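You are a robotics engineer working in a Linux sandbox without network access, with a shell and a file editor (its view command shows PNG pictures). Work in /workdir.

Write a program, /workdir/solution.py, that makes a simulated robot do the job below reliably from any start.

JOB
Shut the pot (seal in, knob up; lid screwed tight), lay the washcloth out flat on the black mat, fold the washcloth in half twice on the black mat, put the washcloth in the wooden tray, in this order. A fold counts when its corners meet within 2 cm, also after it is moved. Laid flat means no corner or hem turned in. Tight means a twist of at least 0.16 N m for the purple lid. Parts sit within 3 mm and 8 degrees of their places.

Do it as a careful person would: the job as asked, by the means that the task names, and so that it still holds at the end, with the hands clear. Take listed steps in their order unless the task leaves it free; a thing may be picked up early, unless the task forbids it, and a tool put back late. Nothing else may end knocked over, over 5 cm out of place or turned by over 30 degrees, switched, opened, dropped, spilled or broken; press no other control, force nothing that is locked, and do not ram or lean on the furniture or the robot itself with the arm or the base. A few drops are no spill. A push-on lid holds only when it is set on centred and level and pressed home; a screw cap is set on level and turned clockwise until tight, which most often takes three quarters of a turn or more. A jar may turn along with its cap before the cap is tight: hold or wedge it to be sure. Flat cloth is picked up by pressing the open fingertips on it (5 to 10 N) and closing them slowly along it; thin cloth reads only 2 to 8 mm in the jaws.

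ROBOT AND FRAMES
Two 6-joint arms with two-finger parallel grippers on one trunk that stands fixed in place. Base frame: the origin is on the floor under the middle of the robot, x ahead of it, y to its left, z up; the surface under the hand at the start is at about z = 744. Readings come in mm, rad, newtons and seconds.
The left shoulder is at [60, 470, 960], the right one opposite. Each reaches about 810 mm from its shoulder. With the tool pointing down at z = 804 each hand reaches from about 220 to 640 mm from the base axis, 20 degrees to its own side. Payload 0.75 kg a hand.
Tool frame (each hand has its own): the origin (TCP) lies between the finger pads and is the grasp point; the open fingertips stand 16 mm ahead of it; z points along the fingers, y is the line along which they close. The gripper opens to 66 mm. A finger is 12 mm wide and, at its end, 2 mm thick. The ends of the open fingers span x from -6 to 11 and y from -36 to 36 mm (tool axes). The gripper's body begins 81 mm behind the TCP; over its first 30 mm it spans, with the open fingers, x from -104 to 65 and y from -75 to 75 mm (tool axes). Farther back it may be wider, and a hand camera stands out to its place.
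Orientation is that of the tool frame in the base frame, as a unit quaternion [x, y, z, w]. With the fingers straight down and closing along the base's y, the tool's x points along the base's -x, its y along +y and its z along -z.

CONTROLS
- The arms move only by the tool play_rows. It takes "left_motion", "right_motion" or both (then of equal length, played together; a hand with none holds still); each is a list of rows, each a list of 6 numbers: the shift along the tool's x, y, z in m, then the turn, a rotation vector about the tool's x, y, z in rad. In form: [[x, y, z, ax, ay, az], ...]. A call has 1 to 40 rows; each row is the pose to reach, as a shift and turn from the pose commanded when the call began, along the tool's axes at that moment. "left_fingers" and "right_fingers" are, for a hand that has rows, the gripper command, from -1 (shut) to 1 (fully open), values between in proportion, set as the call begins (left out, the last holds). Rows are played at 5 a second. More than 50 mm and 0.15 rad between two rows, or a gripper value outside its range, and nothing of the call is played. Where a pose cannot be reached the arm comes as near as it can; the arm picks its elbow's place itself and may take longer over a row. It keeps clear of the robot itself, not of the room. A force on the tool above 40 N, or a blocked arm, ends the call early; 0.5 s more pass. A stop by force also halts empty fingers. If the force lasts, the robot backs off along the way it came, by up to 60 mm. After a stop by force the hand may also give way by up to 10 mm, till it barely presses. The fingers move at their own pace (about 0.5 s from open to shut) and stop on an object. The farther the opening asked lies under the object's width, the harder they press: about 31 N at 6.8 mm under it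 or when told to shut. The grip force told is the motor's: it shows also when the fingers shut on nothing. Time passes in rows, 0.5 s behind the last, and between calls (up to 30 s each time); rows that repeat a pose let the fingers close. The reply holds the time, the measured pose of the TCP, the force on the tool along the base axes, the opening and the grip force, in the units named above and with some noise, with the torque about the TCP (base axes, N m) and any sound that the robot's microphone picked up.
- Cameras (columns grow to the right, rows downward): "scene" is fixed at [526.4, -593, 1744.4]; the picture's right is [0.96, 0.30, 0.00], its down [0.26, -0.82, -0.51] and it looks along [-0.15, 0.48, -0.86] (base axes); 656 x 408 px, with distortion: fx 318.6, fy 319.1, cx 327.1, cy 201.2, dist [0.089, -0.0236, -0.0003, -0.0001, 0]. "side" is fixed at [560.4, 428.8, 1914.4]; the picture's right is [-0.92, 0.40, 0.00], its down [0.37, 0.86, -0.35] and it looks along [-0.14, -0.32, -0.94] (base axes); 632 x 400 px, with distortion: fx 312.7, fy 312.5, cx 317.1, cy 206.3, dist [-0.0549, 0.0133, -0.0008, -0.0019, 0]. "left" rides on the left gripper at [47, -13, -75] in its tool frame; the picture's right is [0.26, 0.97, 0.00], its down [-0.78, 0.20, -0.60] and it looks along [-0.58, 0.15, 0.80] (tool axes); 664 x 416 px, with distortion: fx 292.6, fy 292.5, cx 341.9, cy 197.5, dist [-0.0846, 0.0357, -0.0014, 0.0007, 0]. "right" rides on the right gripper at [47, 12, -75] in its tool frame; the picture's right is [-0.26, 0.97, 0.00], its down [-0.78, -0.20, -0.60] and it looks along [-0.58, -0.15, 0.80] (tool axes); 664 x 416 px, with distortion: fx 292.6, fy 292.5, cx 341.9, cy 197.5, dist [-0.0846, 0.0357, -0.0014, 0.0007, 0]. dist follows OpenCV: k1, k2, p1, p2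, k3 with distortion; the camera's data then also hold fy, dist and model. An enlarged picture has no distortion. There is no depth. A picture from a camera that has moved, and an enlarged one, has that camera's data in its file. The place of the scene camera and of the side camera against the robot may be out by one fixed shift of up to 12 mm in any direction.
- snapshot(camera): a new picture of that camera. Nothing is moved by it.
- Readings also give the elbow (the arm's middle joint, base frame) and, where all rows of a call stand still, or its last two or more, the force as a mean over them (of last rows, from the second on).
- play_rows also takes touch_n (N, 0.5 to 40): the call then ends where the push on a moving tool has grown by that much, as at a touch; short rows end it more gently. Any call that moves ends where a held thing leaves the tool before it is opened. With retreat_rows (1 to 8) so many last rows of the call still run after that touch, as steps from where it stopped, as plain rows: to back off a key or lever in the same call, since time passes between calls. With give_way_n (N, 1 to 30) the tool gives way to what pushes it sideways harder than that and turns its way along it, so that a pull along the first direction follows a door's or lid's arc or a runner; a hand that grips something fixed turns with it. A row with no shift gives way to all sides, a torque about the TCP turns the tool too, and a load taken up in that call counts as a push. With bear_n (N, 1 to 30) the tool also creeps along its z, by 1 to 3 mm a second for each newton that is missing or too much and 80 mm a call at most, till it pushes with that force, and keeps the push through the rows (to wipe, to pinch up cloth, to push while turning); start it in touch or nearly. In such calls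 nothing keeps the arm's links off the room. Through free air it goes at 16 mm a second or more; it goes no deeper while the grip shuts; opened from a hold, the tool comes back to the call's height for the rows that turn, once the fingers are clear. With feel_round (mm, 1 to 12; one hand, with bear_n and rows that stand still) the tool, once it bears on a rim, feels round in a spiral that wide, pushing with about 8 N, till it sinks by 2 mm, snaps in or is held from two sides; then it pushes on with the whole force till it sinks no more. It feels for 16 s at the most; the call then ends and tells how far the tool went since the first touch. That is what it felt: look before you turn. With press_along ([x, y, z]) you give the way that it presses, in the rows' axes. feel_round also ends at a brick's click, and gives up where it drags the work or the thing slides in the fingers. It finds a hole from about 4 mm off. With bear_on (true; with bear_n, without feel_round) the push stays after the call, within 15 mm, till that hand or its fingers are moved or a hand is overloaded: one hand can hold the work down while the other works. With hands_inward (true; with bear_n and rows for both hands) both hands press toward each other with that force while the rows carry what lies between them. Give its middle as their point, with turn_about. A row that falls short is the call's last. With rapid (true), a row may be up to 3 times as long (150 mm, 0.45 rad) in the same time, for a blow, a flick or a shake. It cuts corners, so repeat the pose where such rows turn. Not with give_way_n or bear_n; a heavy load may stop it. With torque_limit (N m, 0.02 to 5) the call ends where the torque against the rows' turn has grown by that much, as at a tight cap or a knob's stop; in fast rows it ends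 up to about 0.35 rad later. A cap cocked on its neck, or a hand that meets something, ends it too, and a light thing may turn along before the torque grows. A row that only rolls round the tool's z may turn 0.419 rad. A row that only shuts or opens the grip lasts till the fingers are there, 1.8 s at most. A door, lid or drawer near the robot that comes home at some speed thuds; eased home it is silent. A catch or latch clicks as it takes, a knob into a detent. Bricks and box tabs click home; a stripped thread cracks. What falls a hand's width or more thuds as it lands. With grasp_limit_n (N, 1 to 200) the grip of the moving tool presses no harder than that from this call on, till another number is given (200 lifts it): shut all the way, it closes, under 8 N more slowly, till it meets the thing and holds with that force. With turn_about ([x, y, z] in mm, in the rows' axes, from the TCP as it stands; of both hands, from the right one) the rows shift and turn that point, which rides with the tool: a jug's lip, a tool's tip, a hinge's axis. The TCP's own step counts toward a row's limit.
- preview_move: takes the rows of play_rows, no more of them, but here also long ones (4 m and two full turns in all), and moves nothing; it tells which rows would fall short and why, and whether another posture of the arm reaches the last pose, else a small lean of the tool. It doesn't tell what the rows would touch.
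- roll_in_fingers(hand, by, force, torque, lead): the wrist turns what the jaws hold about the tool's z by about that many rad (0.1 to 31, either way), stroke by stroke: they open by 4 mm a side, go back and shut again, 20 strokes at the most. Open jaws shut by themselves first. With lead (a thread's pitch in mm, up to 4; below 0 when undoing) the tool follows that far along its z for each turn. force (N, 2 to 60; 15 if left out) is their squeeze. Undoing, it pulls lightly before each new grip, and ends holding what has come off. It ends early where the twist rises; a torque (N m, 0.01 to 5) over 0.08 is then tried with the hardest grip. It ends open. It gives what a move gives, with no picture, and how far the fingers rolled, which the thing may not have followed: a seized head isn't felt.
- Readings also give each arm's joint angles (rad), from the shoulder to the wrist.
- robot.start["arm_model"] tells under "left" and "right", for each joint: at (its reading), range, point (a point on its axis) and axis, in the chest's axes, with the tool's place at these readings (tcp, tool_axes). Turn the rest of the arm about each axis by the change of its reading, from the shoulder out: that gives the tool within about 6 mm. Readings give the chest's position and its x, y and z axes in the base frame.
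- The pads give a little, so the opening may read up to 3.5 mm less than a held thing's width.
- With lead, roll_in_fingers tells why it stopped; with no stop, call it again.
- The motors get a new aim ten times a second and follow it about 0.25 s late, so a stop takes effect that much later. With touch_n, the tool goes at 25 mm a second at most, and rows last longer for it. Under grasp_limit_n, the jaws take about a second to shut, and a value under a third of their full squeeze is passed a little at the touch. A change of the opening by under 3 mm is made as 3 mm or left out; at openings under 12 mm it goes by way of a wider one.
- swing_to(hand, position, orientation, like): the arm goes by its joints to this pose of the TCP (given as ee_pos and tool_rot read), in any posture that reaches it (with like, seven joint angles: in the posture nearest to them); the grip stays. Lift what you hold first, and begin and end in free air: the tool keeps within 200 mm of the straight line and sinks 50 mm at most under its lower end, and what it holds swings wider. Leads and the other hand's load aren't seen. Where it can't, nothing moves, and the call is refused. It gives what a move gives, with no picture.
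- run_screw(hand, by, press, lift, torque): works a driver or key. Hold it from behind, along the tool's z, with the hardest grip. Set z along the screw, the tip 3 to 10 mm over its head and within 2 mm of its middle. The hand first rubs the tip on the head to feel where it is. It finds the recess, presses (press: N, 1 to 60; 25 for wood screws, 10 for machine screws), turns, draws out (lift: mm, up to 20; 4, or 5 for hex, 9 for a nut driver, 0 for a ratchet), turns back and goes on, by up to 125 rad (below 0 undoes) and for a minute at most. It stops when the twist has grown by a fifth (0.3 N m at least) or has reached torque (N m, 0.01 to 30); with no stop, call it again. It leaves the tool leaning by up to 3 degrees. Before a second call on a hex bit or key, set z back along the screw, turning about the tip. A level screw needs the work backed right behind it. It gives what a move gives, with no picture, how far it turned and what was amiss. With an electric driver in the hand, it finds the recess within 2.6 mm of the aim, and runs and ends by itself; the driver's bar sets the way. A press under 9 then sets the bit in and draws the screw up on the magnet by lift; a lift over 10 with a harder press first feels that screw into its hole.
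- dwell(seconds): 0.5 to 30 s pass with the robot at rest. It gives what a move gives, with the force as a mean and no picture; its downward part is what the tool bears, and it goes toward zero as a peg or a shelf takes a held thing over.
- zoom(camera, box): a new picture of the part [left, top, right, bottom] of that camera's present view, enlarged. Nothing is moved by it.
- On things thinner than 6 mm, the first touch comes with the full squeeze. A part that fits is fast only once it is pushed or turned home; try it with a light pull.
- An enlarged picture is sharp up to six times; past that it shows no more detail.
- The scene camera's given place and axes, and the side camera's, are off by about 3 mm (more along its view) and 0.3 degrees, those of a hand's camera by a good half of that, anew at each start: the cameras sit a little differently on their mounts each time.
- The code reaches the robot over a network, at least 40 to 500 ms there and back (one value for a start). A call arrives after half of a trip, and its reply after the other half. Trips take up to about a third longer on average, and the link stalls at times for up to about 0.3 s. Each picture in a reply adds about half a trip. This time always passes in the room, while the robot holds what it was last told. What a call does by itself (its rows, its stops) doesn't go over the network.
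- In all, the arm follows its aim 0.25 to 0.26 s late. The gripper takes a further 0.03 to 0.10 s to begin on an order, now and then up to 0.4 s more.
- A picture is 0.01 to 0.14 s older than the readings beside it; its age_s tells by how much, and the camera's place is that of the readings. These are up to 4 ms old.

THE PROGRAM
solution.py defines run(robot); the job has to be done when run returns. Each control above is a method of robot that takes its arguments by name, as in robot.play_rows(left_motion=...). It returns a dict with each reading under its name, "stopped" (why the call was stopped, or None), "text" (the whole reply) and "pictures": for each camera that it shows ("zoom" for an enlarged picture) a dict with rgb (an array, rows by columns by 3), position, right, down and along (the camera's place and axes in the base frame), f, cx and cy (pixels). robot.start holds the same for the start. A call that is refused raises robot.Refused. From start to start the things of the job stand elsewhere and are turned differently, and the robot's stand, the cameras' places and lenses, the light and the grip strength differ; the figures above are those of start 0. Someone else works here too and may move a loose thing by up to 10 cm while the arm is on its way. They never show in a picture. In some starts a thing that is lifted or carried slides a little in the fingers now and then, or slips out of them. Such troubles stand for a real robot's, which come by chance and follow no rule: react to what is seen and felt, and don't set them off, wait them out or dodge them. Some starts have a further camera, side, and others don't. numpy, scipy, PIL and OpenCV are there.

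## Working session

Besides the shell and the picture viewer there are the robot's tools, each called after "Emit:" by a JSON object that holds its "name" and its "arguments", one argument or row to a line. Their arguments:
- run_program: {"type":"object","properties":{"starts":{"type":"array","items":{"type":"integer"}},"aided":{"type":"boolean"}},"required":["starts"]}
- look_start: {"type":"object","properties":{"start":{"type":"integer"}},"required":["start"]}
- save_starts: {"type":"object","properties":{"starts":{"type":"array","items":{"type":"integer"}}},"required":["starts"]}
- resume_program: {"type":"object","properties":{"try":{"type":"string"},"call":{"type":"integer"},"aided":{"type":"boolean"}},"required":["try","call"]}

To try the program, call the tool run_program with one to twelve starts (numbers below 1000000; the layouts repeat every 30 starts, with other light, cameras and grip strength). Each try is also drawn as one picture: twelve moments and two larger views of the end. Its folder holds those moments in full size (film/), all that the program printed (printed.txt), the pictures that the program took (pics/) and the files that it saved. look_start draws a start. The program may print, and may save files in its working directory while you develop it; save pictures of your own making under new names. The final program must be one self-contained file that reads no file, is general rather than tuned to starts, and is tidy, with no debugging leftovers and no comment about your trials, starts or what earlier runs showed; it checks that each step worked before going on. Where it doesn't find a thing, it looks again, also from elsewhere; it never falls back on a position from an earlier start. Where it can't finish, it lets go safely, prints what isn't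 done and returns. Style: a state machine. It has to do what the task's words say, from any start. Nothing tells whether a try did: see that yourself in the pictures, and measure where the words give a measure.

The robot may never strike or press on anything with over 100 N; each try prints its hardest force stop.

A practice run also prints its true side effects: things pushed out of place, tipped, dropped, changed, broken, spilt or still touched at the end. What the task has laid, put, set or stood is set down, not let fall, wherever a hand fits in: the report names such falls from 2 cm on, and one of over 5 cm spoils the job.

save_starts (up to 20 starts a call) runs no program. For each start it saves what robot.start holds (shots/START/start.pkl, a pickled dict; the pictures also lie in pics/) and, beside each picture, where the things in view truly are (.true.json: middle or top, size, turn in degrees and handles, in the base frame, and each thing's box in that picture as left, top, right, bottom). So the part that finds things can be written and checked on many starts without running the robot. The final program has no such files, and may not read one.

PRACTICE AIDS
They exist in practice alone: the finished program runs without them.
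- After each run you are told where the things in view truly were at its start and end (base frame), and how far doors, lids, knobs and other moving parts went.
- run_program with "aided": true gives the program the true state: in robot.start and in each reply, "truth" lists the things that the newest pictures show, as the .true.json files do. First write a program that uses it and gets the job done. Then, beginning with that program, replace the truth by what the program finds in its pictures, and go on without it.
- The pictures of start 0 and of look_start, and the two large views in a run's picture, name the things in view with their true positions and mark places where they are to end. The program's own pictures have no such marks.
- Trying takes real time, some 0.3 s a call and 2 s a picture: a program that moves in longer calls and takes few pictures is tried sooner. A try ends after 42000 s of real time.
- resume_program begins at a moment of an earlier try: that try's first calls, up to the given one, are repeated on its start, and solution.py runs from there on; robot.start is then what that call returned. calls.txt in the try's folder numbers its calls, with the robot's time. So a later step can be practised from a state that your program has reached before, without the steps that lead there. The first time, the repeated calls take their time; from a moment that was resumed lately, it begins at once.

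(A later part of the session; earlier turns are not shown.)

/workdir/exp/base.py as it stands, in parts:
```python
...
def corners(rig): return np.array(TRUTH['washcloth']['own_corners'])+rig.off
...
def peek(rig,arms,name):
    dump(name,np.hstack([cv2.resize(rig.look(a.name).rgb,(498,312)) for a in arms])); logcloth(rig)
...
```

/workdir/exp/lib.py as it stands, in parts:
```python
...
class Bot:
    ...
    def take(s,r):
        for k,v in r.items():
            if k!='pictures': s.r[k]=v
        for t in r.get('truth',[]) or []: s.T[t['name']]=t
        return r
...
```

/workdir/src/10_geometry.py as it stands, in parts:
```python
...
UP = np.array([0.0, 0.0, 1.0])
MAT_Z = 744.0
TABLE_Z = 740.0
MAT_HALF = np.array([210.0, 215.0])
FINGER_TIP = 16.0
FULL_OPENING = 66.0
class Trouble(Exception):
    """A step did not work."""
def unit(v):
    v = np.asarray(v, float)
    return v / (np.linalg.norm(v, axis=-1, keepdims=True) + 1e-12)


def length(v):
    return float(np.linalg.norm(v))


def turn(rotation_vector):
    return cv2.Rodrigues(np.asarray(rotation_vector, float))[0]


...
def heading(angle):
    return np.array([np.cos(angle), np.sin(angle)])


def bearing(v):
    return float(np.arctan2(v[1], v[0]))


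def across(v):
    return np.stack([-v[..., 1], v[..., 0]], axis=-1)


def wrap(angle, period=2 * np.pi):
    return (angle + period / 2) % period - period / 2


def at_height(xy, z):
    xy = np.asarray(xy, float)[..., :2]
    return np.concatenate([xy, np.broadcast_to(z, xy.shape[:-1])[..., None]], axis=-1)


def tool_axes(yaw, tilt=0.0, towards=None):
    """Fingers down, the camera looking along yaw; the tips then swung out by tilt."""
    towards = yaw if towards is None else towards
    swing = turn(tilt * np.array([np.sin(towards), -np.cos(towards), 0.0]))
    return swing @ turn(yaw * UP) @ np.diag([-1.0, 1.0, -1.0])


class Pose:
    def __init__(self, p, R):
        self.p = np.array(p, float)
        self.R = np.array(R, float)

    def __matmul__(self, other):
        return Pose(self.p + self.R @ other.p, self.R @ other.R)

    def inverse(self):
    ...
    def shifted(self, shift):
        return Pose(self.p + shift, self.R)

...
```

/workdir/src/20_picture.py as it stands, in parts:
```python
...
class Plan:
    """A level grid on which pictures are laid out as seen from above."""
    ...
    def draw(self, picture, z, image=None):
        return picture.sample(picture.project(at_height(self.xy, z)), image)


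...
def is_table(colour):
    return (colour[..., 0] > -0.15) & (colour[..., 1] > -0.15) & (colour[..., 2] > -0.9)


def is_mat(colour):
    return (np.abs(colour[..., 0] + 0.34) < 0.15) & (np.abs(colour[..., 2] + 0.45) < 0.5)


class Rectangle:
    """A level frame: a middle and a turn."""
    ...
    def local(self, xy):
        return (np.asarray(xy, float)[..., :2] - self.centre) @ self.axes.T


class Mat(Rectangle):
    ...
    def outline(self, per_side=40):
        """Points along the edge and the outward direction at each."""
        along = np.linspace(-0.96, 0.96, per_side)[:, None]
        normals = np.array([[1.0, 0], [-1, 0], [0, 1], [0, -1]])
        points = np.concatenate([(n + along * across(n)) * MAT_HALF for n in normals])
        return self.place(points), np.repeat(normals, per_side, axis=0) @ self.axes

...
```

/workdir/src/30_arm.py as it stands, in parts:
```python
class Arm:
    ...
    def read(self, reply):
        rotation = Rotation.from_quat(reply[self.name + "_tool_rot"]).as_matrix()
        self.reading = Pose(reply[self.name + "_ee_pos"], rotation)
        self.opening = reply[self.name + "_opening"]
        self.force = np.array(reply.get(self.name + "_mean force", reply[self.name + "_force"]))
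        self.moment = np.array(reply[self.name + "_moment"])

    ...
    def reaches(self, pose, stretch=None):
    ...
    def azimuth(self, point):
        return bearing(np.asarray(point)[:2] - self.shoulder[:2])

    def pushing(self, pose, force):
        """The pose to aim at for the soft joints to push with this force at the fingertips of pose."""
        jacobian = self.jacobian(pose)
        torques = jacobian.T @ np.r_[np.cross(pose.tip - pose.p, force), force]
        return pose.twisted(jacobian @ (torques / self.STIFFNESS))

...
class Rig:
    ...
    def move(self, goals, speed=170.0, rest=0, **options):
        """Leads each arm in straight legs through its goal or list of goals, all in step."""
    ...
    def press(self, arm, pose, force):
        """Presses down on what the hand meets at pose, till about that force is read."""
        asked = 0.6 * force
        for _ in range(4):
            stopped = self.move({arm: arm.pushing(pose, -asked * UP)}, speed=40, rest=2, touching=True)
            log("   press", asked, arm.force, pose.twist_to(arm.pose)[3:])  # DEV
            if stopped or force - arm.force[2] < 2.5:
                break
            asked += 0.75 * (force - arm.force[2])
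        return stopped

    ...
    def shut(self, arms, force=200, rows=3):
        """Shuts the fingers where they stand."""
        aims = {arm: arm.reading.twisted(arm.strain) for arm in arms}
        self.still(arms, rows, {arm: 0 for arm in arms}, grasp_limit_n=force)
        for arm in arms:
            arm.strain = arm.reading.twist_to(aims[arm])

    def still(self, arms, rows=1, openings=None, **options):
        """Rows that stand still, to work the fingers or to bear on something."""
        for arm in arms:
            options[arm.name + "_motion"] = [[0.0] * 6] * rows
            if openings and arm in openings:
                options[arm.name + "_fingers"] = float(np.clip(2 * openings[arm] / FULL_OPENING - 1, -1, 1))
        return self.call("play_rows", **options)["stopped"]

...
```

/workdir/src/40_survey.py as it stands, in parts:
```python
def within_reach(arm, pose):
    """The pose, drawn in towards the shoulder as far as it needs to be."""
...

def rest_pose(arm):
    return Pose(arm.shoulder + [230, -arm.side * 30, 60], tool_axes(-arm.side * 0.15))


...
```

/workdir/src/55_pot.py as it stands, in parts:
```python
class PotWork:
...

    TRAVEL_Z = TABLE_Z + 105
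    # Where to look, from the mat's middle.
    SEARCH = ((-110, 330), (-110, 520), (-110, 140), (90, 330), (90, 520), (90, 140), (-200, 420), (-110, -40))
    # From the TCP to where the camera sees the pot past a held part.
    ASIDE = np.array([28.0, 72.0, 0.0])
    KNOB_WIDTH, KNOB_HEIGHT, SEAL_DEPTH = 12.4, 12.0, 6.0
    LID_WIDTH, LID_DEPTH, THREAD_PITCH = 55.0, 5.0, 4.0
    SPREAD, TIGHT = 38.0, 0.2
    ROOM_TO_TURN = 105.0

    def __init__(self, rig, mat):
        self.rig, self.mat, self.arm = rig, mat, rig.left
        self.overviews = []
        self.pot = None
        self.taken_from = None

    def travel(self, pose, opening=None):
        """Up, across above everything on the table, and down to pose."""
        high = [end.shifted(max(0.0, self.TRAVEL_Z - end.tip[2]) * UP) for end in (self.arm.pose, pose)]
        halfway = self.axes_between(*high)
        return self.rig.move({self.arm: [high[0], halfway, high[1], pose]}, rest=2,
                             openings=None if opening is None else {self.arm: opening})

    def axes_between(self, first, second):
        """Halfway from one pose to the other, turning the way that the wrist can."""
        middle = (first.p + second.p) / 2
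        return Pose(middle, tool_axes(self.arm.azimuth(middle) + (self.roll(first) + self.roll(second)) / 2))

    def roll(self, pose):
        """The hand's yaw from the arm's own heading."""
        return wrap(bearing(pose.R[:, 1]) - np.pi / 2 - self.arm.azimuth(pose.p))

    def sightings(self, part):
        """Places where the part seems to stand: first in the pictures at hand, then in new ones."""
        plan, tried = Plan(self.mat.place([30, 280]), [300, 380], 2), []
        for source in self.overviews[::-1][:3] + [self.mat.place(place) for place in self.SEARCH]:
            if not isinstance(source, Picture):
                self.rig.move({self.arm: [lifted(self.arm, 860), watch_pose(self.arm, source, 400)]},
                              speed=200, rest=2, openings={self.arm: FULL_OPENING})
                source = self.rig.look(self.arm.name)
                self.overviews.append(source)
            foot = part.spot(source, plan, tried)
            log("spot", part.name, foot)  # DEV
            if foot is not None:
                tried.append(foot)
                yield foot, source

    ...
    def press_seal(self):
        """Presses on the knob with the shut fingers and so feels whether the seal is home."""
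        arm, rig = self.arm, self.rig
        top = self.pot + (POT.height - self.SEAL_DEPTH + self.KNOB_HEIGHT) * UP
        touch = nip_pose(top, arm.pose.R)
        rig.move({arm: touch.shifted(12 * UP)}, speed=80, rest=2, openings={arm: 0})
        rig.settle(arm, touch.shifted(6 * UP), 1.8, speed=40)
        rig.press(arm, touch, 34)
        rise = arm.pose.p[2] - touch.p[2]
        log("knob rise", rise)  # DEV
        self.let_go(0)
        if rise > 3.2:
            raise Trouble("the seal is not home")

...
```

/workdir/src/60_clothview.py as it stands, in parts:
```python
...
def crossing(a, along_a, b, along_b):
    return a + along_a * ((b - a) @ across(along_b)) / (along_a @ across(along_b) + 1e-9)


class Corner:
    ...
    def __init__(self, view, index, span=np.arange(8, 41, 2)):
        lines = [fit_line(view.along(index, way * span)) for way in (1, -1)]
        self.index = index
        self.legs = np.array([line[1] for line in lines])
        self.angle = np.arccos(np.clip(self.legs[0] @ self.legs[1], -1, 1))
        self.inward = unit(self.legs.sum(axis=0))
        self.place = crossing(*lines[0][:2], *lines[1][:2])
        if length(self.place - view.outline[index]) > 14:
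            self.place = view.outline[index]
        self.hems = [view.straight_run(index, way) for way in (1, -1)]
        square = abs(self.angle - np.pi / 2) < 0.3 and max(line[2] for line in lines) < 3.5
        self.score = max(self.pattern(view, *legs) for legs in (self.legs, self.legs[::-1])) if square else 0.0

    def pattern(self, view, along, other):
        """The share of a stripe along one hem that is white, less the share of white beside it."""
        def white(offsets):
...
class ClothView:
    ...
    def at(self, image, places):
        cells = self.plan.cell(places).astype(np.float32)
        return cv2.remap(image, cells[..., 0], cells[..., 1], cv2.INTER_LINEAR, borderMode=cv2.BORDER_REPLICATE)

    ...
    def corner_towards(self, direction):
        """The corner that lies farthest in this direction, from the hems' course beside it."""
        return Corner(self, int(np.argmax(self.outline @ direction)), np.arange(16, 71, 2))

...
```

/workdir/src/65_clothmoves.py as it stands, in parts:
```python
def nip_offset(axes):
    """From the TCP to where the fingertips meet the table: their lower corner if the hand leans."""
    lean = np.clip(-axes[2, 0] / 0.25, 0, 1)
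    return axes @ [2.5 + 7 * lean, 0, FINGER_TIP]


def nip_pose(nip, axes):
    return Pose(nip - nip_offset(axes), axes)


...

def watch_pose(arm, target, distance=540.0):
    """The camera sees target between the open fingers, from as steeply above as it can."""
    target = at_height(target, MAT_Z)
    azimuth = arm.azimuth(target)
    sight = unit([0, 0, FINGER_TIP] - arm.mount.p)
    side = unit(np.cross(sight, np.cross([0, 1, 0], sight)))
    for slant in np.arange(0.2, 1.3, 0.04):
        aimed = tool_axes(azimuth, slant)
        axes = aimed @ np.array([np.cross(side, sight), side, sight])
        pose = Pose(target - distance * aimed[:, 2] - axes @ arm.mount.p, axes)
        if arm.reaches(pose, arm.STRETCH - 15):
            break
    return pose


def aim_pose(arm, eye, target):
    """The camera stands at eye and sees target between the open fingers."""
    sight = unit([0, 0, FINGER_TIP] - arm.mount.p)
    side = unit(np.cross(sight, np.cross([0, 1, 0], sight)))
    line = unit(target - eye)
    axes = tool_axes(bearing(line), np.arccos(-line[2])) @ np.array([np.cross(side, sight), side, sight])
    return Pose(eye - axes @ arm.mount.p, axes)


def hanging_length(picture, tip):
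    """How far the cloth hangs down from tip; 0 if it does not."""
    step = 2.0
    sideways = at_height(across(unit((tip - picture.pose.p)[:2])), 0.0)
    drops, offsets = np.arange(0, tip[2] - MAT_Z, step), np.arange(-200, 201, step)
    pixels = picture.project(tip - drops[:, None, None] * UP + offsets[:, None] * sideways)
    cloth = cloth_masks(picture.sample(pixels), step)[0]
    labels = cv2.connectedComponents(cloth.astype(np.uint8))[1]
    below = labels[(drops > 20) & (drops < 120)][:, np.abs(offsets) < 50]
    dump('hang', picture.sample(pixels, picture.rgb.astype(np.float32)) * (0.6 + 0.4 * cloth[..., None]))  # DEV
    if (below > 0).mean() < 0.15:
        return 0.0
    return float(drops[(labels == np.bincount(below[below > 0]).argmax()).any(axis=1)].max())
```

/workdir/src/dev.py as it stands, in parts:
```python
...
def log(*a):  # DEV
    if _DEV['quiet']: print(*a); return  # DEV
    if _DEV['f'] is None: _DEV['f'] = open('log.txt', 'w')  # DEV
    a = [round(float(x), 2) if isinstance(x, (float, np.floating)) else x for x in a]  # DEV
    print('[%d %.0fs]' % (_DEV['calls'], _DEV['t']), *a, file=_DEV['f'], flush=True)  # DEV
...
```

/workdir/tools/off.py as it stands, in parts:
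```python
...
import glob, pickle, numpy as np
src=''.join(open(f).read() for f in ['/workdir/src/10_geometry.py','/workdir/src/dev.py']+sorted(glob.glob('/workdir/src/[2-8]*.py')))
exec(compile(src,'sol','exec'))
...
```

View /workdir/viz/a.png

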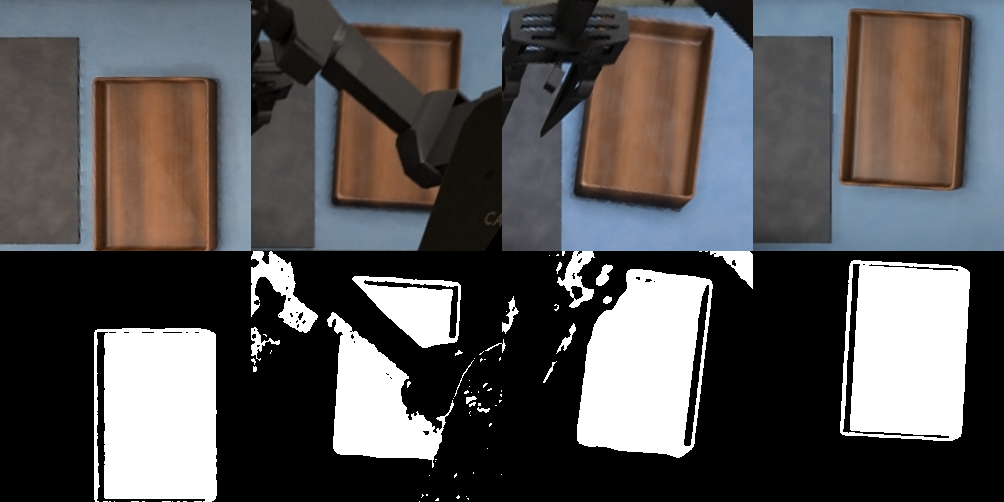

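```bash
cd /workdir; mkdir -p old; cp src/65_clothmoves.py src/70_hand.py src/60_clothview.py old/; git init -q 2>/dev/null; 
cat > src/62_tray.py <<'E'
TRAY_HALF = np.array([168.0, 108.0])
TRAY_WALL = 11.0
TRAY_FLOOR_Z, TRAY_RIM_Z = TABLE_Z + 6, TABLE_Z + 28


def is_wood(colour):
    return (colour[..., 0] < -0.5) & (np.abs(colour[..., 1] + 0.06) < 0.085)


def find_tray(pictures, mat):
    """The tray is the rectangle of wood that has table or mat all round; None if it does not show."""
    plan, z = Plan(mat.place([30, -330]), 330, 4), TRAY_RIM_Z - 8
    seen = np.array([plan.draw(picture, z, picture.hidden) < 0.5 for picture in pictures])
    colour = np.array([plan.draw(picture, z) for picture in pictures])
    wood, bare, seen = ((mask & seen).any(axis=0).astype(np.float32)
                        for mask in (is_wood(colour), is_table(colour) | is_mat(colour), seen))

    def share(image, mask):
        total, shown = (cv2.filter2D(i, -1, mask / np.float32(mask.sum()), borderType=cv2.BORDER_CONSTANT)
                        for i in (image, seen))
        return total / np.maximum(shown, 0.3)

    offsets = Plan([0, 0], 240, plan.step).xy
    best, best_score = None, 0.7
    for yaw in np.radians(np.arange(-90, 90, 3.0)):
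        outside = (np.abs(Rectangle([0, 0], yaw).local(offsets)) - TRAY_HALF - TRAY_WALL).max(axis=2)
        score = share(wood - 2 * bare, outside < 0) + 0.5 * share(bare - wood, (outside > 0) & (outside < 20))
        if score.max() > best_score:
            best, best_score = Rectangle(plan.xy.reshape(-1, 2)[score.argmax()], yaw), score.max()
    log("tray", best and best.centre, best and np.degrees(best.yaw), best_score)  # DEV
    return best


E
python3 - <<'E'
s=open('src/60_clothview.py').read()
s=s.replace('''        square = abs(self.angle - np.pi / 2) < 0.3 and max(line[2] for line in lines) < 3.5
        self.score = max(self.pattern(view, *legs) for legs in (self.legs, self.legs[::-1])) if square else 0.0
''','''        square = abs(self.angle - np.pi / 2) < 0.3 and max(line[2] for line in lines) < 3.5
        patterns = [self.pattern(view, *legs) for legs in (self.legs, self.legs[::-1])]
        self.score = max(patterns) if square else 0.0
        self.stripe = self.legs[np.argmax(patterns)]
''')
s=s.replace('''        self.place = crossing(*lines[0][:2], *lines[1][:2])
        if length(self.place - view.outline[index]) > 14:
''','''        self.place = crossing(*lines[0][:2], *lines[1][:2])
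        self.gap = float(np.linalg.norm(view.outline - self.place, axis=1).min())
        if self.gap > 14:
''')
s=s.rstrip()+'''


class Sheet:
    """The outline taken as a four-sided sheet: its corners anticlockwise from the far left, its sides and its fill."""

    def __init__(self, view):
        angle = wrap(np.radians(cv2.minAreaRect(view.outline.astype(np.float32))[2]), np.pi / 2)
        self.corners = [view.corner_towards(heading(angle + (2 * k + 1) * np.pi / 4)) for k in range(4)]
        self.far_left, self.near_left, self.near_right, self.far_right = self.corners
        self.places = np.array([corner.place for corner in self.corners])
        self.middle = self.places.mean(axis=0)
        self.sides = np.linalg.norm(self.places - np.roll(self.places, -1, axis=0), axis=1)
        self.fill = view.area / max(cv2.contourArea(self.places.astype(np.float32)), 1.0)
        self.gaps = np.array([corner.gap for corner in self.corners])
        self.shown = view.clear.mean()
        log("sheet", self.middle, "sides", self.sides, "fill %.3f" % self.fill, "gaps", self.gaps, "shown", self.shown, "turn", np.degrees(angle), "scores", [round(float(c.score), 1) for c in self.corners])  # DEV

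    def measures(self, depth, width, under, over, gap):
        """Whether it is a full rectangle of this depth and width, give or take."""
        misses = self.sides - [depth, width, depth, width]
        return bool(misses.min() > -under and misses.max() < over and abs(self.fill - 1) < 0.05
                    and self.gaps.max() < gap and self.shown > 0.85)


'''
open('src/60_clothview.py','w').write(s)

s=open('src/65_clothmoves.py').read()
a=s.index('def nip_offset'); b=s.index('def watch_pose')
s=s[b:]
a=s.index('def watch_pose'); b=s.index('def aim_pose'); c=s.index('def hanging_length')
aim='''def aim_pose(arm, eye, target):
    """The camera stands at eye and sees target between the open fingers."""
    sight = unit([0, 0, FINGER_TIP] - arm.mount.p)
    side = unit(np.cross(sight, np.cross([0, 1, 0], sight)))
    line = unit(target - eye)
    axes = tool_axes(bearing(line), np.arccos(-line[2])) @ np.array([np.cross(side, sight), side, sight])
    return Pose(eye - axes @ arm.mount.p, axes)


def watch_pose(arm, target, distance=540.0):
    """The camera sees target from this distance, from as steeply above as it can."""
    target = at_height(target, MAT_Z)
    for slant in np.arange(0.2, 1.3, 0.04):
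        pose = aim_pose(arm, target - distance * tool_axes(arm.azimuth(target), slant)[:, 2], target)
        if arm.reaches(pose, arm.STRETCH - 15):
            break
    return pose


'''
t=open('src/40_survey.py').read()
t=t.replace('def rest_pose(arm):',aim+'def rest_pose(arm):')
open('src/40_survey.py','w').write(t)
open('src/60_clothview.py','a').write(s[c:].rstrip()+'\n\n\n')
import os; os.remove('src/65_clothmoves.py')

s=open('src/30_arm.py').read()
s=s.replace('''        asked = 0.6 * force
        for _ in range(4):''','''        asked = 0.4 * force
        for _ in range(6):''').replace("force - arm.force[2] < 2.5","force - arm.force[2] < 2.0").replace("asked += 0.75 * (force - arm.force[2])","asked += 0.55 * (force - arm.force[2])")
open('src/30_arm.py','w').write(s)
s=open('src/55_pot.py').read()
s=s.replace("touch = nip_pose(top, arm.pose.R)","touch = Pose(top - arm.pose.R @ lowest_nip(tilt_of(arm.pose.R)), arm.pose.R)").replace("rig.press(arm, touch, 34)","rig.press(arm, touch, self.HARD_PRESS)").replace("SPREAD, TIGHT = 38.0, 0.2","SPREAD, TIGHT, HARD_PRESS = 38.0, 0.2, 32.5")
open('src/55_pot.py','w').write(s)
s=open('src/10_geometry.py').read()
s=s.replace('''class Pose:''','''def tilt_of(axes):
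    return float(np.arccos(np.clip(-axes[2, 2], -1, 1)))


def lowest_nip(tilt):
    """Where the fingertips meet the table, in the tool frame: at their lower corner if the hand leans."""
    return np.array([2.5 + 7 * min(tilt / 0.25, 1.0), 0.0, FINGER_TIP])


class Pose:''',1)
open('src/10_geometry.py','w').write(s)
E
cat > src/70_hand.py <<'E'
def stance(nip, z, yaw, lean=(0.0, 0.0)):
    """Where a hand's nip is, over the mat; which way its camera looks; which way, and how far, its fingers point out."""
    return np.r_[nip[:2], z, yaw, lean]


class Pinch:
    """A planned pinch. A scoop has one fingertip on the cloth and the other beside its edge, which it slips under."""

    def __init__(self, landing, opening, inward=None, draw=(0.0, 0.0)):
        self.stance, self.opening, self.inward, self.draw = landing, opening, inward, at_height(draw, 0.0)
        self.nip = lowest_nip(abs(landing[4:] @ heading(landing[3])))


class Hand:
    """An arm that pinches and carries cloth, led by stances."""

    SCOOP_DEPTH, SCOOP_MARGIN, SCOOP_DRAW = 24.5, 6.5, 11.0

    def __init__(self, arm):
        self.arm = arm
        self.stance = None
        self.pinch = None
        self.nip = lowest_nip(0.0)

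    @property
    def place(self):
        pose = self.arm.pose
        return pose.p + pose.R @ self.nip

    @property
    def holds(self):
        return self.pinch is not None and self.arm.opening > 0.3

    @staticmethod
    def exact_pose(at, nip):
        axes = tool_axes(at[3], length(at[4:]), bearing(at[4:]))
        return Pose(at[:3] + MAT_Z * UP - axes @ nip, axes)

    def pose(self, at):
        """The stance's pose, leaning out or back and at last drawn in as reach demands."""
        outward = heading(self.arm.azimuth(at))
        for drawn in np.arange(0, 200, 8):
            for lean in sorted(np.arange(-0.6, 1.55 - at[4:] @ outward, 0.03), key=abs):
                pose = self.exact_pose(at + np.r_[-drawn * outward, 0, 0, lean * outward], self.nip)
                if self.arm.reaches(pose, self.arm.STRETCH - 5):
                    return pose
        raise Trouble(f"the {self.arm.name} hand cannot carry the cloth there")

    def level_stance(self, place, z, yaws, freedom, least_tilt=0.0):
        """The stance with both fingertips level at place, near one of these yaws; None if out of reach."""
        choices = []
        for yaw in yaws:
            yaw = self.arm.azimuth(place) + wrap(yaw - self.arm.azimuth(place))
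            for change in np.arange(-freedom, freedom + 0.01, 0.1):
                for tilt in np.arange(least_tilt, 0.9, 0.05):
                    choice = stance(place, z, yaw + change, tilt * heading(yaw + change))
                    if self.arm.reaches(self.exact_pose(choice, lowest_nip(tilt)), self.arm.STRETCH + 10):
                        cost = tilt ** 2 + 2 * change ** 2 + 0.02 * abs(yaw - self.arm.azimuth(place))
                        choices.append((cost, len(choices), choice))
                        break
        return min(choices)[2] if choices else None

    def plan_scoop(self, edge, inward, floor=0.0, thickness=1.5, ways=(-1, 1), freedom=0.3, least_tilt=0.0):
        """Shuts from inside towards this point of the cloth's edge, with the outer fingertip rolled down to the floor."""
        opening = self.SCOOP_DEPTH + self.SCOOP_MARGIN
        middle = edge + (self.SCOOP_DEPTH - opening / 2) * inward
        yaws = [bearing(inward) + way * np.pi / 2 for way in ways]
        landing = self.level_stance(middle, floor + 0.5 + thickness / 2, yaws, freedom, least_tilt)
        if landing is None:
            return None
        inner = across(heading(landing[3]))
        inner *= np.sign(inner @ inward)
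        landing[4:] += thickness / opening * inner
        return Pinch(landing, opening, inward, self.SCOOP_DRAW * inner)

    def plan_straddle(self, corner, depth):
        """Shuts across the corner from the floor on both sides of it, and so takes all of its layers."""
        landing = self.level_stance(corner.place + depth * corner.inward, 0.5, [bearing(-corner.inward)], 0.3)
        return None if landing is None else Pinch(landing, FULL_OPENING, corner.inward)


class Hem:
    """A hem that both hands hold by its scooped corners.

    Its axis is the bearing from the right hand to the left. Its swing is the angle from the hem to each
    inner finger: SAME_FACE as it was scooped, HANGING, or TURNED_OVER."""

    SAME_FACE, HANGING, TURNED_OVER = np.pi / 4, np.pi / 2, 3 * np.pi / 4

    def __init__(self, directions, width):
        """directions: for each hand, which way this hem ran from its corner when that was scooped."""
        self.width = width
        self.sides = {hand: np.sign(across(way) @ hand.pinch.inward) for hand, way in directions.items()}
        self.bearings = {hand: bearing(hand.pinch.inward) - side * np.pi / 4 for hand, side in self.sides.items()}

    def stances(self, middle, z, axis, swings):
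        found = {}
        for hand, side in self.sides.items():
            turned = wrap(axis + (hand.arm.side + 1) * np.pi / 2 - self.bearings[hand])
            swing = swings[hand] if isinstance(swings, dict) else swings
            found[hand] = stance(middle + hand.arm.side * self.width / 2 * heading(axis), z,
                                 hand.pinch.stance[3] + turned + side * (swing - self.SAME_FACE))
        return found

    def trailing(self):
        """The swings with which the cloth lies to the right of the axis."""
        return {hand: self.SAME_FACE if side == hand.arm.side else self.TURNED_OVER
                for hand, side in self.sides.items()}


class Hands:
    """What both hands do with cloth."""

    PRESS, GRIP, LOOSE = 6.0, 30.0, 26.0

    def __init__(self, rig):
        self.rig = rig
        self.left, self.right = self.both = Hand(rig.left), Hand(rig.right)

    def pinch(self, pinches):
        """Presses the open fingertips down for each hand's pinch, all at once, and shuts them."""
        if None in pinches.values():
            raise Trouble("the cloth is out of reach")
        rig, approach, landing = self.rig, {}, {}
        for hand, pinch in pinches.items():
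            arm, goal = hand.arm, hand.exact_pose(pinch.stance, pinch.nip)
            above, pressed = within_reach(arm, goal.shifted(70 * UP)), arm.pushing(goal, -self.PRESS * UP)
            approach[arm] = [halfway(arm, arm.pose, above), above, goal.shifted(30 * UP),
                             arm.pushing(goal, 12 * UP), arm.pushing(goal, 5 * UP)]
            landing[arm] = [arm.pushing(goal, 2 * UP), goal, pressed, pressed.shifted(pinch.draw)]
        if rig.move(approach, openings={hand.arm: pinch.opening for hand, pinch in pinches.items()}, rest=1):
            raise Trouble("the hand did not get to the cloth")
        rig.move(landing, speed=30, rest=1, touching=True)
        for hand, pinch in pinches.items():
            hand.pinch, hand.nip = pinch, pinch.nip
            log("  landed", hand.arm.name, pinch.stance[:3], "off", hand.place - pinch.stance[:3] - MAT_Z * UP, "yaw", np.degrees(pinch.stance[3]), "lean", np.degrees(pinch.stance[4:]), hand.arm.force)  # DEV
        rig.shut(list(landing), self.GRIP)
        for hand, pinch in pinches.items():
            hand.stance = np.r_[hand.place - MAT_Z * UP, pinch.stance[3:]]
            log("  shut", hand.arm.name, hand.arm.opening, "moved", hand.stance[:3] - pinch.stance[:3], hand.arm.force)  # DEV
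        peek(rig, [hand.arm for hand in pinches])  # DEV
        if not all(hand.holds for hand in pinches):
            raise Trouble("the fingers closed on nothing")

    def carry(self, stops, speed=150.0, rest=1):
        """Leads the hands, in step, through the stops; each stop gives their stances."""
        hands = list(stops[0])
        goals = {hand.arm: [] for hand in hands}
        for stop in stops:
            changes = np.array([stop[hand] - hand.stance for hand in hands])
            steps = int(max(np.abs(changes[:, :3]).max() / 60, np.abs(changes[:, 3:]).max() / 0.4)) + 1
            for hand in hands:
                goals[hand.arm] += [hand.pose(s) for s in np.linspace(hand.stance, stop[hand], steps + 1)[1:]]
                hand.stance = stop[hand]
        stopped = self.rig.move(goals, speed=speed, rest=rest)
        for hand in hands: log("  carried", hand.arm.name, hand.arm.opening, hand.place - MAT_Z * UP, "off", hand.place - hand.stance[:3] - MAT_Z * UP, "yaw", np.degrees(hand.stance[3]), "tilt", np.degrees(tilt_of(hand.arm.pose.R)))  # DEV
        if stopped or not all(hand.holds for hand in hands):
            raise Trouble("the cloth slipped or the hand was stopped")

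    def raised(self, hands, by):
        return {hand: hand.stance + [0, 0, by, 0, 0, 0] for hand in hands}

    def release(self, hands, opening=40.0):
        """Opens the fingers and lifts them off the cloth."""
        arms = [hand.arm for hand in hands]
        self.rig.still(arms, 2, {arm: opening for arm in arms})
        for hand in hands:
            hand.pinch = None
        self.rig.move({arm: within_reach(arm, arm.pose.shifted(60 * UP)) for arm in arms}, speed=80)

    def lay_corners(self, outwards, z):
        """Lets the scooped corners go and brushes each over in its outward direction, at this height."""
        self.rig.still([hand.arm for hand in outwards], 2, {hand.arm: self.LOOSE for hand in outwards})
        paths = {}
        for hand, outward in outwards.items():
            hand.pinch = None
            low = z + abs(hand.arm.pose.R[2, 1]) * self.LOOSE / 2
            paths[hand.arm] = [hand.pose(np.r_[hand.stance[:2] + far * outward, height, hand.stance[3:]])
                               for far, height in ((5, low), (24, low), (30, low + 60))]
        self.rig.move(paths, speed=70)

    def set_down(self, mat):
        """Lowers whatever is still held, and lets go."""
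        hands = [hand for hand in self.both if hand.pinch is not None]
        lower = {hand: stance(mat.place(np.clip(mat.local(hand.place), -MAT_HALF, MAT_HALF)), 25, hand.stance[3])
                 for hand in hands if hand.holds and hand.place[2] > MAT_Z + 45}
        if lower:
            self.rig.move({hand.arm: hand.pose(at) for hand, at in lower.items()}, speed=120)
        if hands:
            self.release(hands)


E
python3 - <<'E'
t=open('/workdir/src/40_survey.py').read()
t=t.replace('def aim_pose(arm','''def halfway(arm, first, second):
    """Halfway from one pose to the other, turning the way that the wrist can."""
    middle = (first.p + second.p) / 2
    yaw = arm.azimuth(middle) + (arm.roll(first) + arm.roll(second)) / 2
    lean = unit(first.R[:, 2] + second.R[:, 2])
    return Pose(middle, tool_axes(yaw, np.arccos(-lean[2]), bearing(lean)))


def aim_pose(arm''',1)
open('/workdir/src/40_survey.py','w').write(t)
t=open('/workdir/src/30_arm.py').read()
t=t.replace('''    def pushing(self''','''    def roll(self, pose):
        """The hand's yaw, were it not leaning, from the arm's own heading."""
        upright = turn(tilt_of(pose.R) * unit(np.cross(pose.R[:, 2], -UP))) @ pose.R
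        return wrap(bearing(-upright[:, 0]) - self.azimuth(pose.p))

    def pushing(self''',1)
open('/workdir/src/30_arm.py','w').write(t)
s=open('/workdir/src/55_pot.py').read()
a=s.index('    def axes_between'); b=s.index('    def sightings')
s=s[:a]+s[b:]
s=s.replace('''        halfway = self.axes_between(*high)
        return self.rig.move({self.arm: [high[0], halfway, high[1], pose]}''','''        return self.rig.move({self.arm: [high[0], halfway(self.arm, *high), high[1], pose]}''')
s=s.replace('self.axes_between(','halfway(arm, ').replace('self.roll(','arm.roll(')
open('/workdir/src/55_pot.py','w').write(s)
E
grep -n "halfway\|roll(" src/55_pot.py
```

```text
23:        return self.rig.move({self.arm: [high[0], halfway(self.arm, *high), high[1], pose]}, rest=2,
79:        rig.move({arm: [halfway(arm, arm.pose, above.shifted(20 * UP)), above.shifted(20 * UP), above]},
205:        rig.move({arm: [halfway(arm, arm.pose, above), above]}, openings={arm: self.SPREAD})
209:        pushed, first = arm.aim, arm.roll(arm.pose)
214:        turned = first - arm.roll(arm.pose)
```

```bash
cd /workdir && ls && ls src exp tools old && wc -l src/* && cat mk && cat src/10_geometry.py src/dev.py
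```

```text
__pycache__
exp
lg
mk
old
pics
queue.txt
runs
shots
show
solution.py
src
start0
tools
viz
exp:
base.py
c1.py
c2.py
c3.py
c4.py
cal.py
f1.py
f2.py
f3.py
g1.py
g2.py
g3.py
g4.py
g5.py
g6.py
h1.py
h2.py
h3.py
h4.py
h5.py
hyst.py
k1.py
lib.py
n1.py
p1.py
p2.py
p3.py
p4.py

old:
60_clothview.py
65_clothmoves.py
70_hand.py

src:
10_geometry.py
20_picture.py
30_arm.py
40_survey.py
50_rounds.py
55_pot.py
60_clothview.py
62_tray.py
70_hand.py
dev.py

tools:
calfit.py
calfit2.py
calfit3.py
cam.py
camerr.py
flow.py
hy.py
hy2.py
mont.py
off.py
summ.py
t2.py
t_tray.py
  111 src/10_geometry.py
  201 src/20_picture.py
  320 src/30_arm.py
   78 src/40_survey.py
   89 src/50_rounds.py
  220 src/55_pot.py
  160 src/60_clothview.py
   33 src/62_tray.py
  192 src/70_hand.py
   59 src/dev.py
 1463 total
#!/bin/bash
# dev build: core + the given experiment files
cd /workdir; cat src/10_geometry.py src/dev.py src/[2-8]*.py "$@" > solution.py; python3 -m py_compile solution.py
"""Shut the pot, spread the washcloth on the mat, fold it twice and lay it in the tray.

Lengths are in mm and angles in rad. Places are in the base frame as the scene camera
shows it; each arm is calibrated into that frame by looking at the mat.
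"""
from itertools import chain

import cv2
import numpy as np
from scipy.optimize import least_squares
from scipy.spatial.transform import Rotation

LEFT, RIGHT = "left", "right"
UP = np.array([0.0, 0.0, 1.0])

MAT_Z = 744.0
TABLE_Z = 740.0
MAT_HALF = np.array([210.0, 215.0])

FINGER_TIP = 16.0
FULL_OPENING = 66.0


class Trouble(Exception):
    """A step did not work."""


def unit(v):
    v = np.asarray(v, float)
    return v / (np.linalg.norm(v, axis=-1, keepdims=True) + 1e-12)


def length(v):
    return float(np.linalg.norm(v))


def turn(rotation_vector):
    return cv2.Rodrigues(np.asarray(rotation_vector, float))[0]


def rotation_vector(matrix):
    return Rotation.from_matrix(matrix).as_rotvec()


def heading(angle):
    return np.array([np.cos(angle), np.sin(angle)])


def bearing(v):
    return float(np.arctan2(v[1], v[0]))


def across(v):
    return np.stack([-v[..., 1], v[..., 0]], axis=-1)


def wrap(angle, period=2 * np.pi):
    return (angle + period / 2) % period - period / 2


def at_height(xy, z):
    xy = np.asarray(xy, float)[..., :2]
    return np.concatenate([xy, np.broadcast_to(z, xy.shape[:-1])[..., None]], axis=-1)


def tool_axes(yaw, tilt=0.0, towards=None):
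    """Fingers down, the camera looking along yaw; the tips then swung out by tilt."""
    towards = yaw if towards is None else towards
    swing = turn(tilt * np.array([np.sin(towards), -np.cos(towards), 0.0]))
    return swing @ turn(yaw * UP) @ np.diag([-1.0, 1.0, -1.0])


def tilt_of(axes):
    return float(np.arccos(np.clip(-axes[2, 2], -1, 1)))


def lowest_nip(tilt):
    """Where the fingertips meet the table, in the tool frame: at their lower corner if the hand leans."""
    return np.array([2.5 + 7 * min(tilt / 0.25, 1.0), 0.0, FINGER_TIP])


class Pose:
    def __init__(self, p, R):
        self.p = np.array(p, float)
        self.R = np.array(R, float)

    def __matmul__(self, other):
        return Pose(self.p + self.R @ other.p, self.R @ other.R)

    def inverse(self):
        return Pose(-self.R.T @ self.p, self.R.T)

    def shifted(self, shift):
        return Pose(self.p + shift, self.R)

    def twisted(self, twist):
        """Turned about its own origin by twist[:3] and shifted by twist[3:], in base axes."""
        return Pose(self.p + twist[3:], turn(twist[:3]) @ self.R)

    def twist_to(self, other):
        return np.r_[rotation_vector(other.R @ self.R.T), other.p - self.p]

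    @property
    def tip(self):
        return self.p + FINGER_TIP * self.R[:, 2]

    @staticmethod
    def with_tip(tip, R):
        return Pose(np.asarray(tip, float) - FINGER_TIP * R[:, 2], R)


import pickle, time, io, traceback  # DEV
np.set_printoptions(precision=1, suppress=True, linewidth=220)  # DEV
_DEV = dict(calls=0, t=0.0, truth={}, f=None, quiet=False, t0=time.time())  # DEV
TRUTH = _DEV['truth']  # DEV
def log(*a):  # DEV
    if _DEV['quiet']: print(*a); return  # DEV
    if _DEV['f'] is None: _DEV['f'] = open('log.txt', 'w')  # DEV
    a = [round(float(x), 2) if isinstance(x, (float, np.floating)) else x for x in a]  # DEV
    print('[%d %.0fs]' % (_DEV['calls'], _DEV['t']), *a, file=_DEV['f'], flush=True)  # DEV
def note_reply(control, args, r):  # DEV
    _DEV['reply'] = r; _DEV['calls'] += 1; _DEV['t'] = r.get('time', _DEV['t'])  # DEV
    for t in r.get('truth') or []: TRUTH[t['name']] = t  # DEV
    if r.get('stopped'): log('   stopped:', r['stopped'])  # DEV
    extra = {k: v for k, v in r.items() if not (k in ('stopped', 'text', 'time', 'truth', 'pictures', 'taken', 'arm_model', 'stops so far') or k.startswith(('left_', 'right_', 'chest')) or 'joints allow' in k or 'of its own' in k)}  # DEV
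    if extra: log('   told:', extra)  # DEV
def note_picture(camera, p):  # DEV
    d = {k: v for k, v in vars(p).items() if k not in ('rgb', 'colour', 'hidden')}  # DEV
    d = {k: (v.p, v.R) if isinstance(v, Pose) else v for k, v in d.items()}  # DEV
    p.number = _DEV['calls']  # DEV
    _DEV.setdefault('pics', {})[_DEV['calls']] = dict(d, camera=camera, truth=dict(TRUTH), rgb=cv2.imencode('.png', p.rgb)[1] if _DEV.get('keep') else None, hidden=cv2.imencode('.png', (p.hidden > .5).astype(np.uint8))[1] if _DEV.get('keep') else None)  # DEV
def keep(name, value):  # DEV
    pickle.dump(value, open(name + '.pkl', 'wb'))  # DEV
def dump(name, rgb):  # DEV
    if not _DEV['quiet']: cv2.imwrite('d%03d_%s.jpg' % (_DEV['calls'], name), np.nan_to_num(rgb).astype(np.uint8)[..., ::-1])  # DEV
def finish_dev():  # DEV
    keep('pics', _DEV.get('pics', {})); keep('lags', _DEV.get('lags', [])); log('real seconds', time.time() - _DEV['t0'])  # DEV
def checkpoint(name, thing):  # DEV
    import copyreg  # DEV
    class P(pickle.Pickler):  # DEV
        def persistent_id(self, o):  # DEV
            if o is _DEV.get('robot'): return 'robot'  # DEV
            if isinstance(o, type) and globals().get(o.__name__) is o and o.__module__ == Pose.__module__: return o.__name__  # DEV
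    P(open('ck_%s.pkl' % name, 'wb')).dump((thing, _DEV['calls'], dict(TRUTH))); log('checkpoint', name)  # DEV
def restore(path):  # DEV
    class U(pickle.Unpickler):  # DEV
        def persistent_load(self, i): return _DEV.get('robot') if i == 'robot' else globals()[i]  # DEV
    thing, _DEV['calls'], t = U(open(path, 'rb')).load(); TRUTH.update(t)  # DEV
    return thing  # DEV
def dump_view(v, pictures, seen, z):  # DEV
    plan = v.plan; ims = [np.nan_to_num(plan.draw(p, z, p.rgb.astype(np.float32))) * (0.4 + 0.6 * s[..., None]) for p, s in zip(pictures, seen)]  # DEV
    ims = [np.ascontiguousarray(i.astype(np.uint8)) for i in ims]  # DEV
    if v.found:  # DEV
        for im in ims:  # DEV
            cv2.polylines(im, [plan.cell(v.outline).round().astype(np.int32)], True, (255, 0, 0), 1)  # DEV
            for c in v.corners:  # DEV
                q = plan.cell(c.place).astype(int).tolist(); cv2.circle(im, q, 4, (0, 255, 0) if c.score > .5 else (255, 0, 255), 1)  # DEV
                cv2.putText(im, '%.1f' % c.score, (q[0] + 5, q[1]), 0, .35, (255, 255, 255))  # DEV
        x = plan.cell(v.outline); a = np.maximum(x.min(0).astype(int) - 30, 0); b = x.max(0).astype(int) + 30  # DEV
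        ims = [i[a[1]:b[1], a[0]:b[0]] for i in ims]  # DEV
        log('view area %.2f' % (v.area / 90000), [(c.place.round().astype(int).tolist(), int(np.degrees(c.angle)), round(float(c.score), 1), c.hems) for c in v.corners])  # DEV
    v.image = np.hstack(ims); dump('view', v.image)  # DEV
def dump_round(part, picture, foot):  # DEV
    im = picture.rgb.copy()  # DEV
    for r, h in part.circles:  # DEV
        for q in picture.project(foot + r * part.RING + h * UP)[::2]: cv2.circle(im, tuple(q.round().astype(int).tolist()), 1, (0, 255, 0), -1)  # DEV
    _DEV['round'] = im; dump(part.name.replace(' ', '_'), im)  # DEV
def note_lag(arm, lag, end, path, bad):  # DEV
    e = np.linalg.lstsq(arm.jacobian(arm.reading), arm.reading.twist_to(end), rcond=None)[0]  # DEV
    _DEV.setdefault('lags', []).append(dict(n=_DEV['calls'], arm=arm.name, old=arm.lag, new=lag, e=e, rows=len(path), rest=sum(p is path[-1] for p in path) - 1, bad=bool(bad) or bool(arm.strain.any()), p=arm.reading.p, q=_DEV['reply'].get(arm.name + '_joint angles')))  # DEV
```

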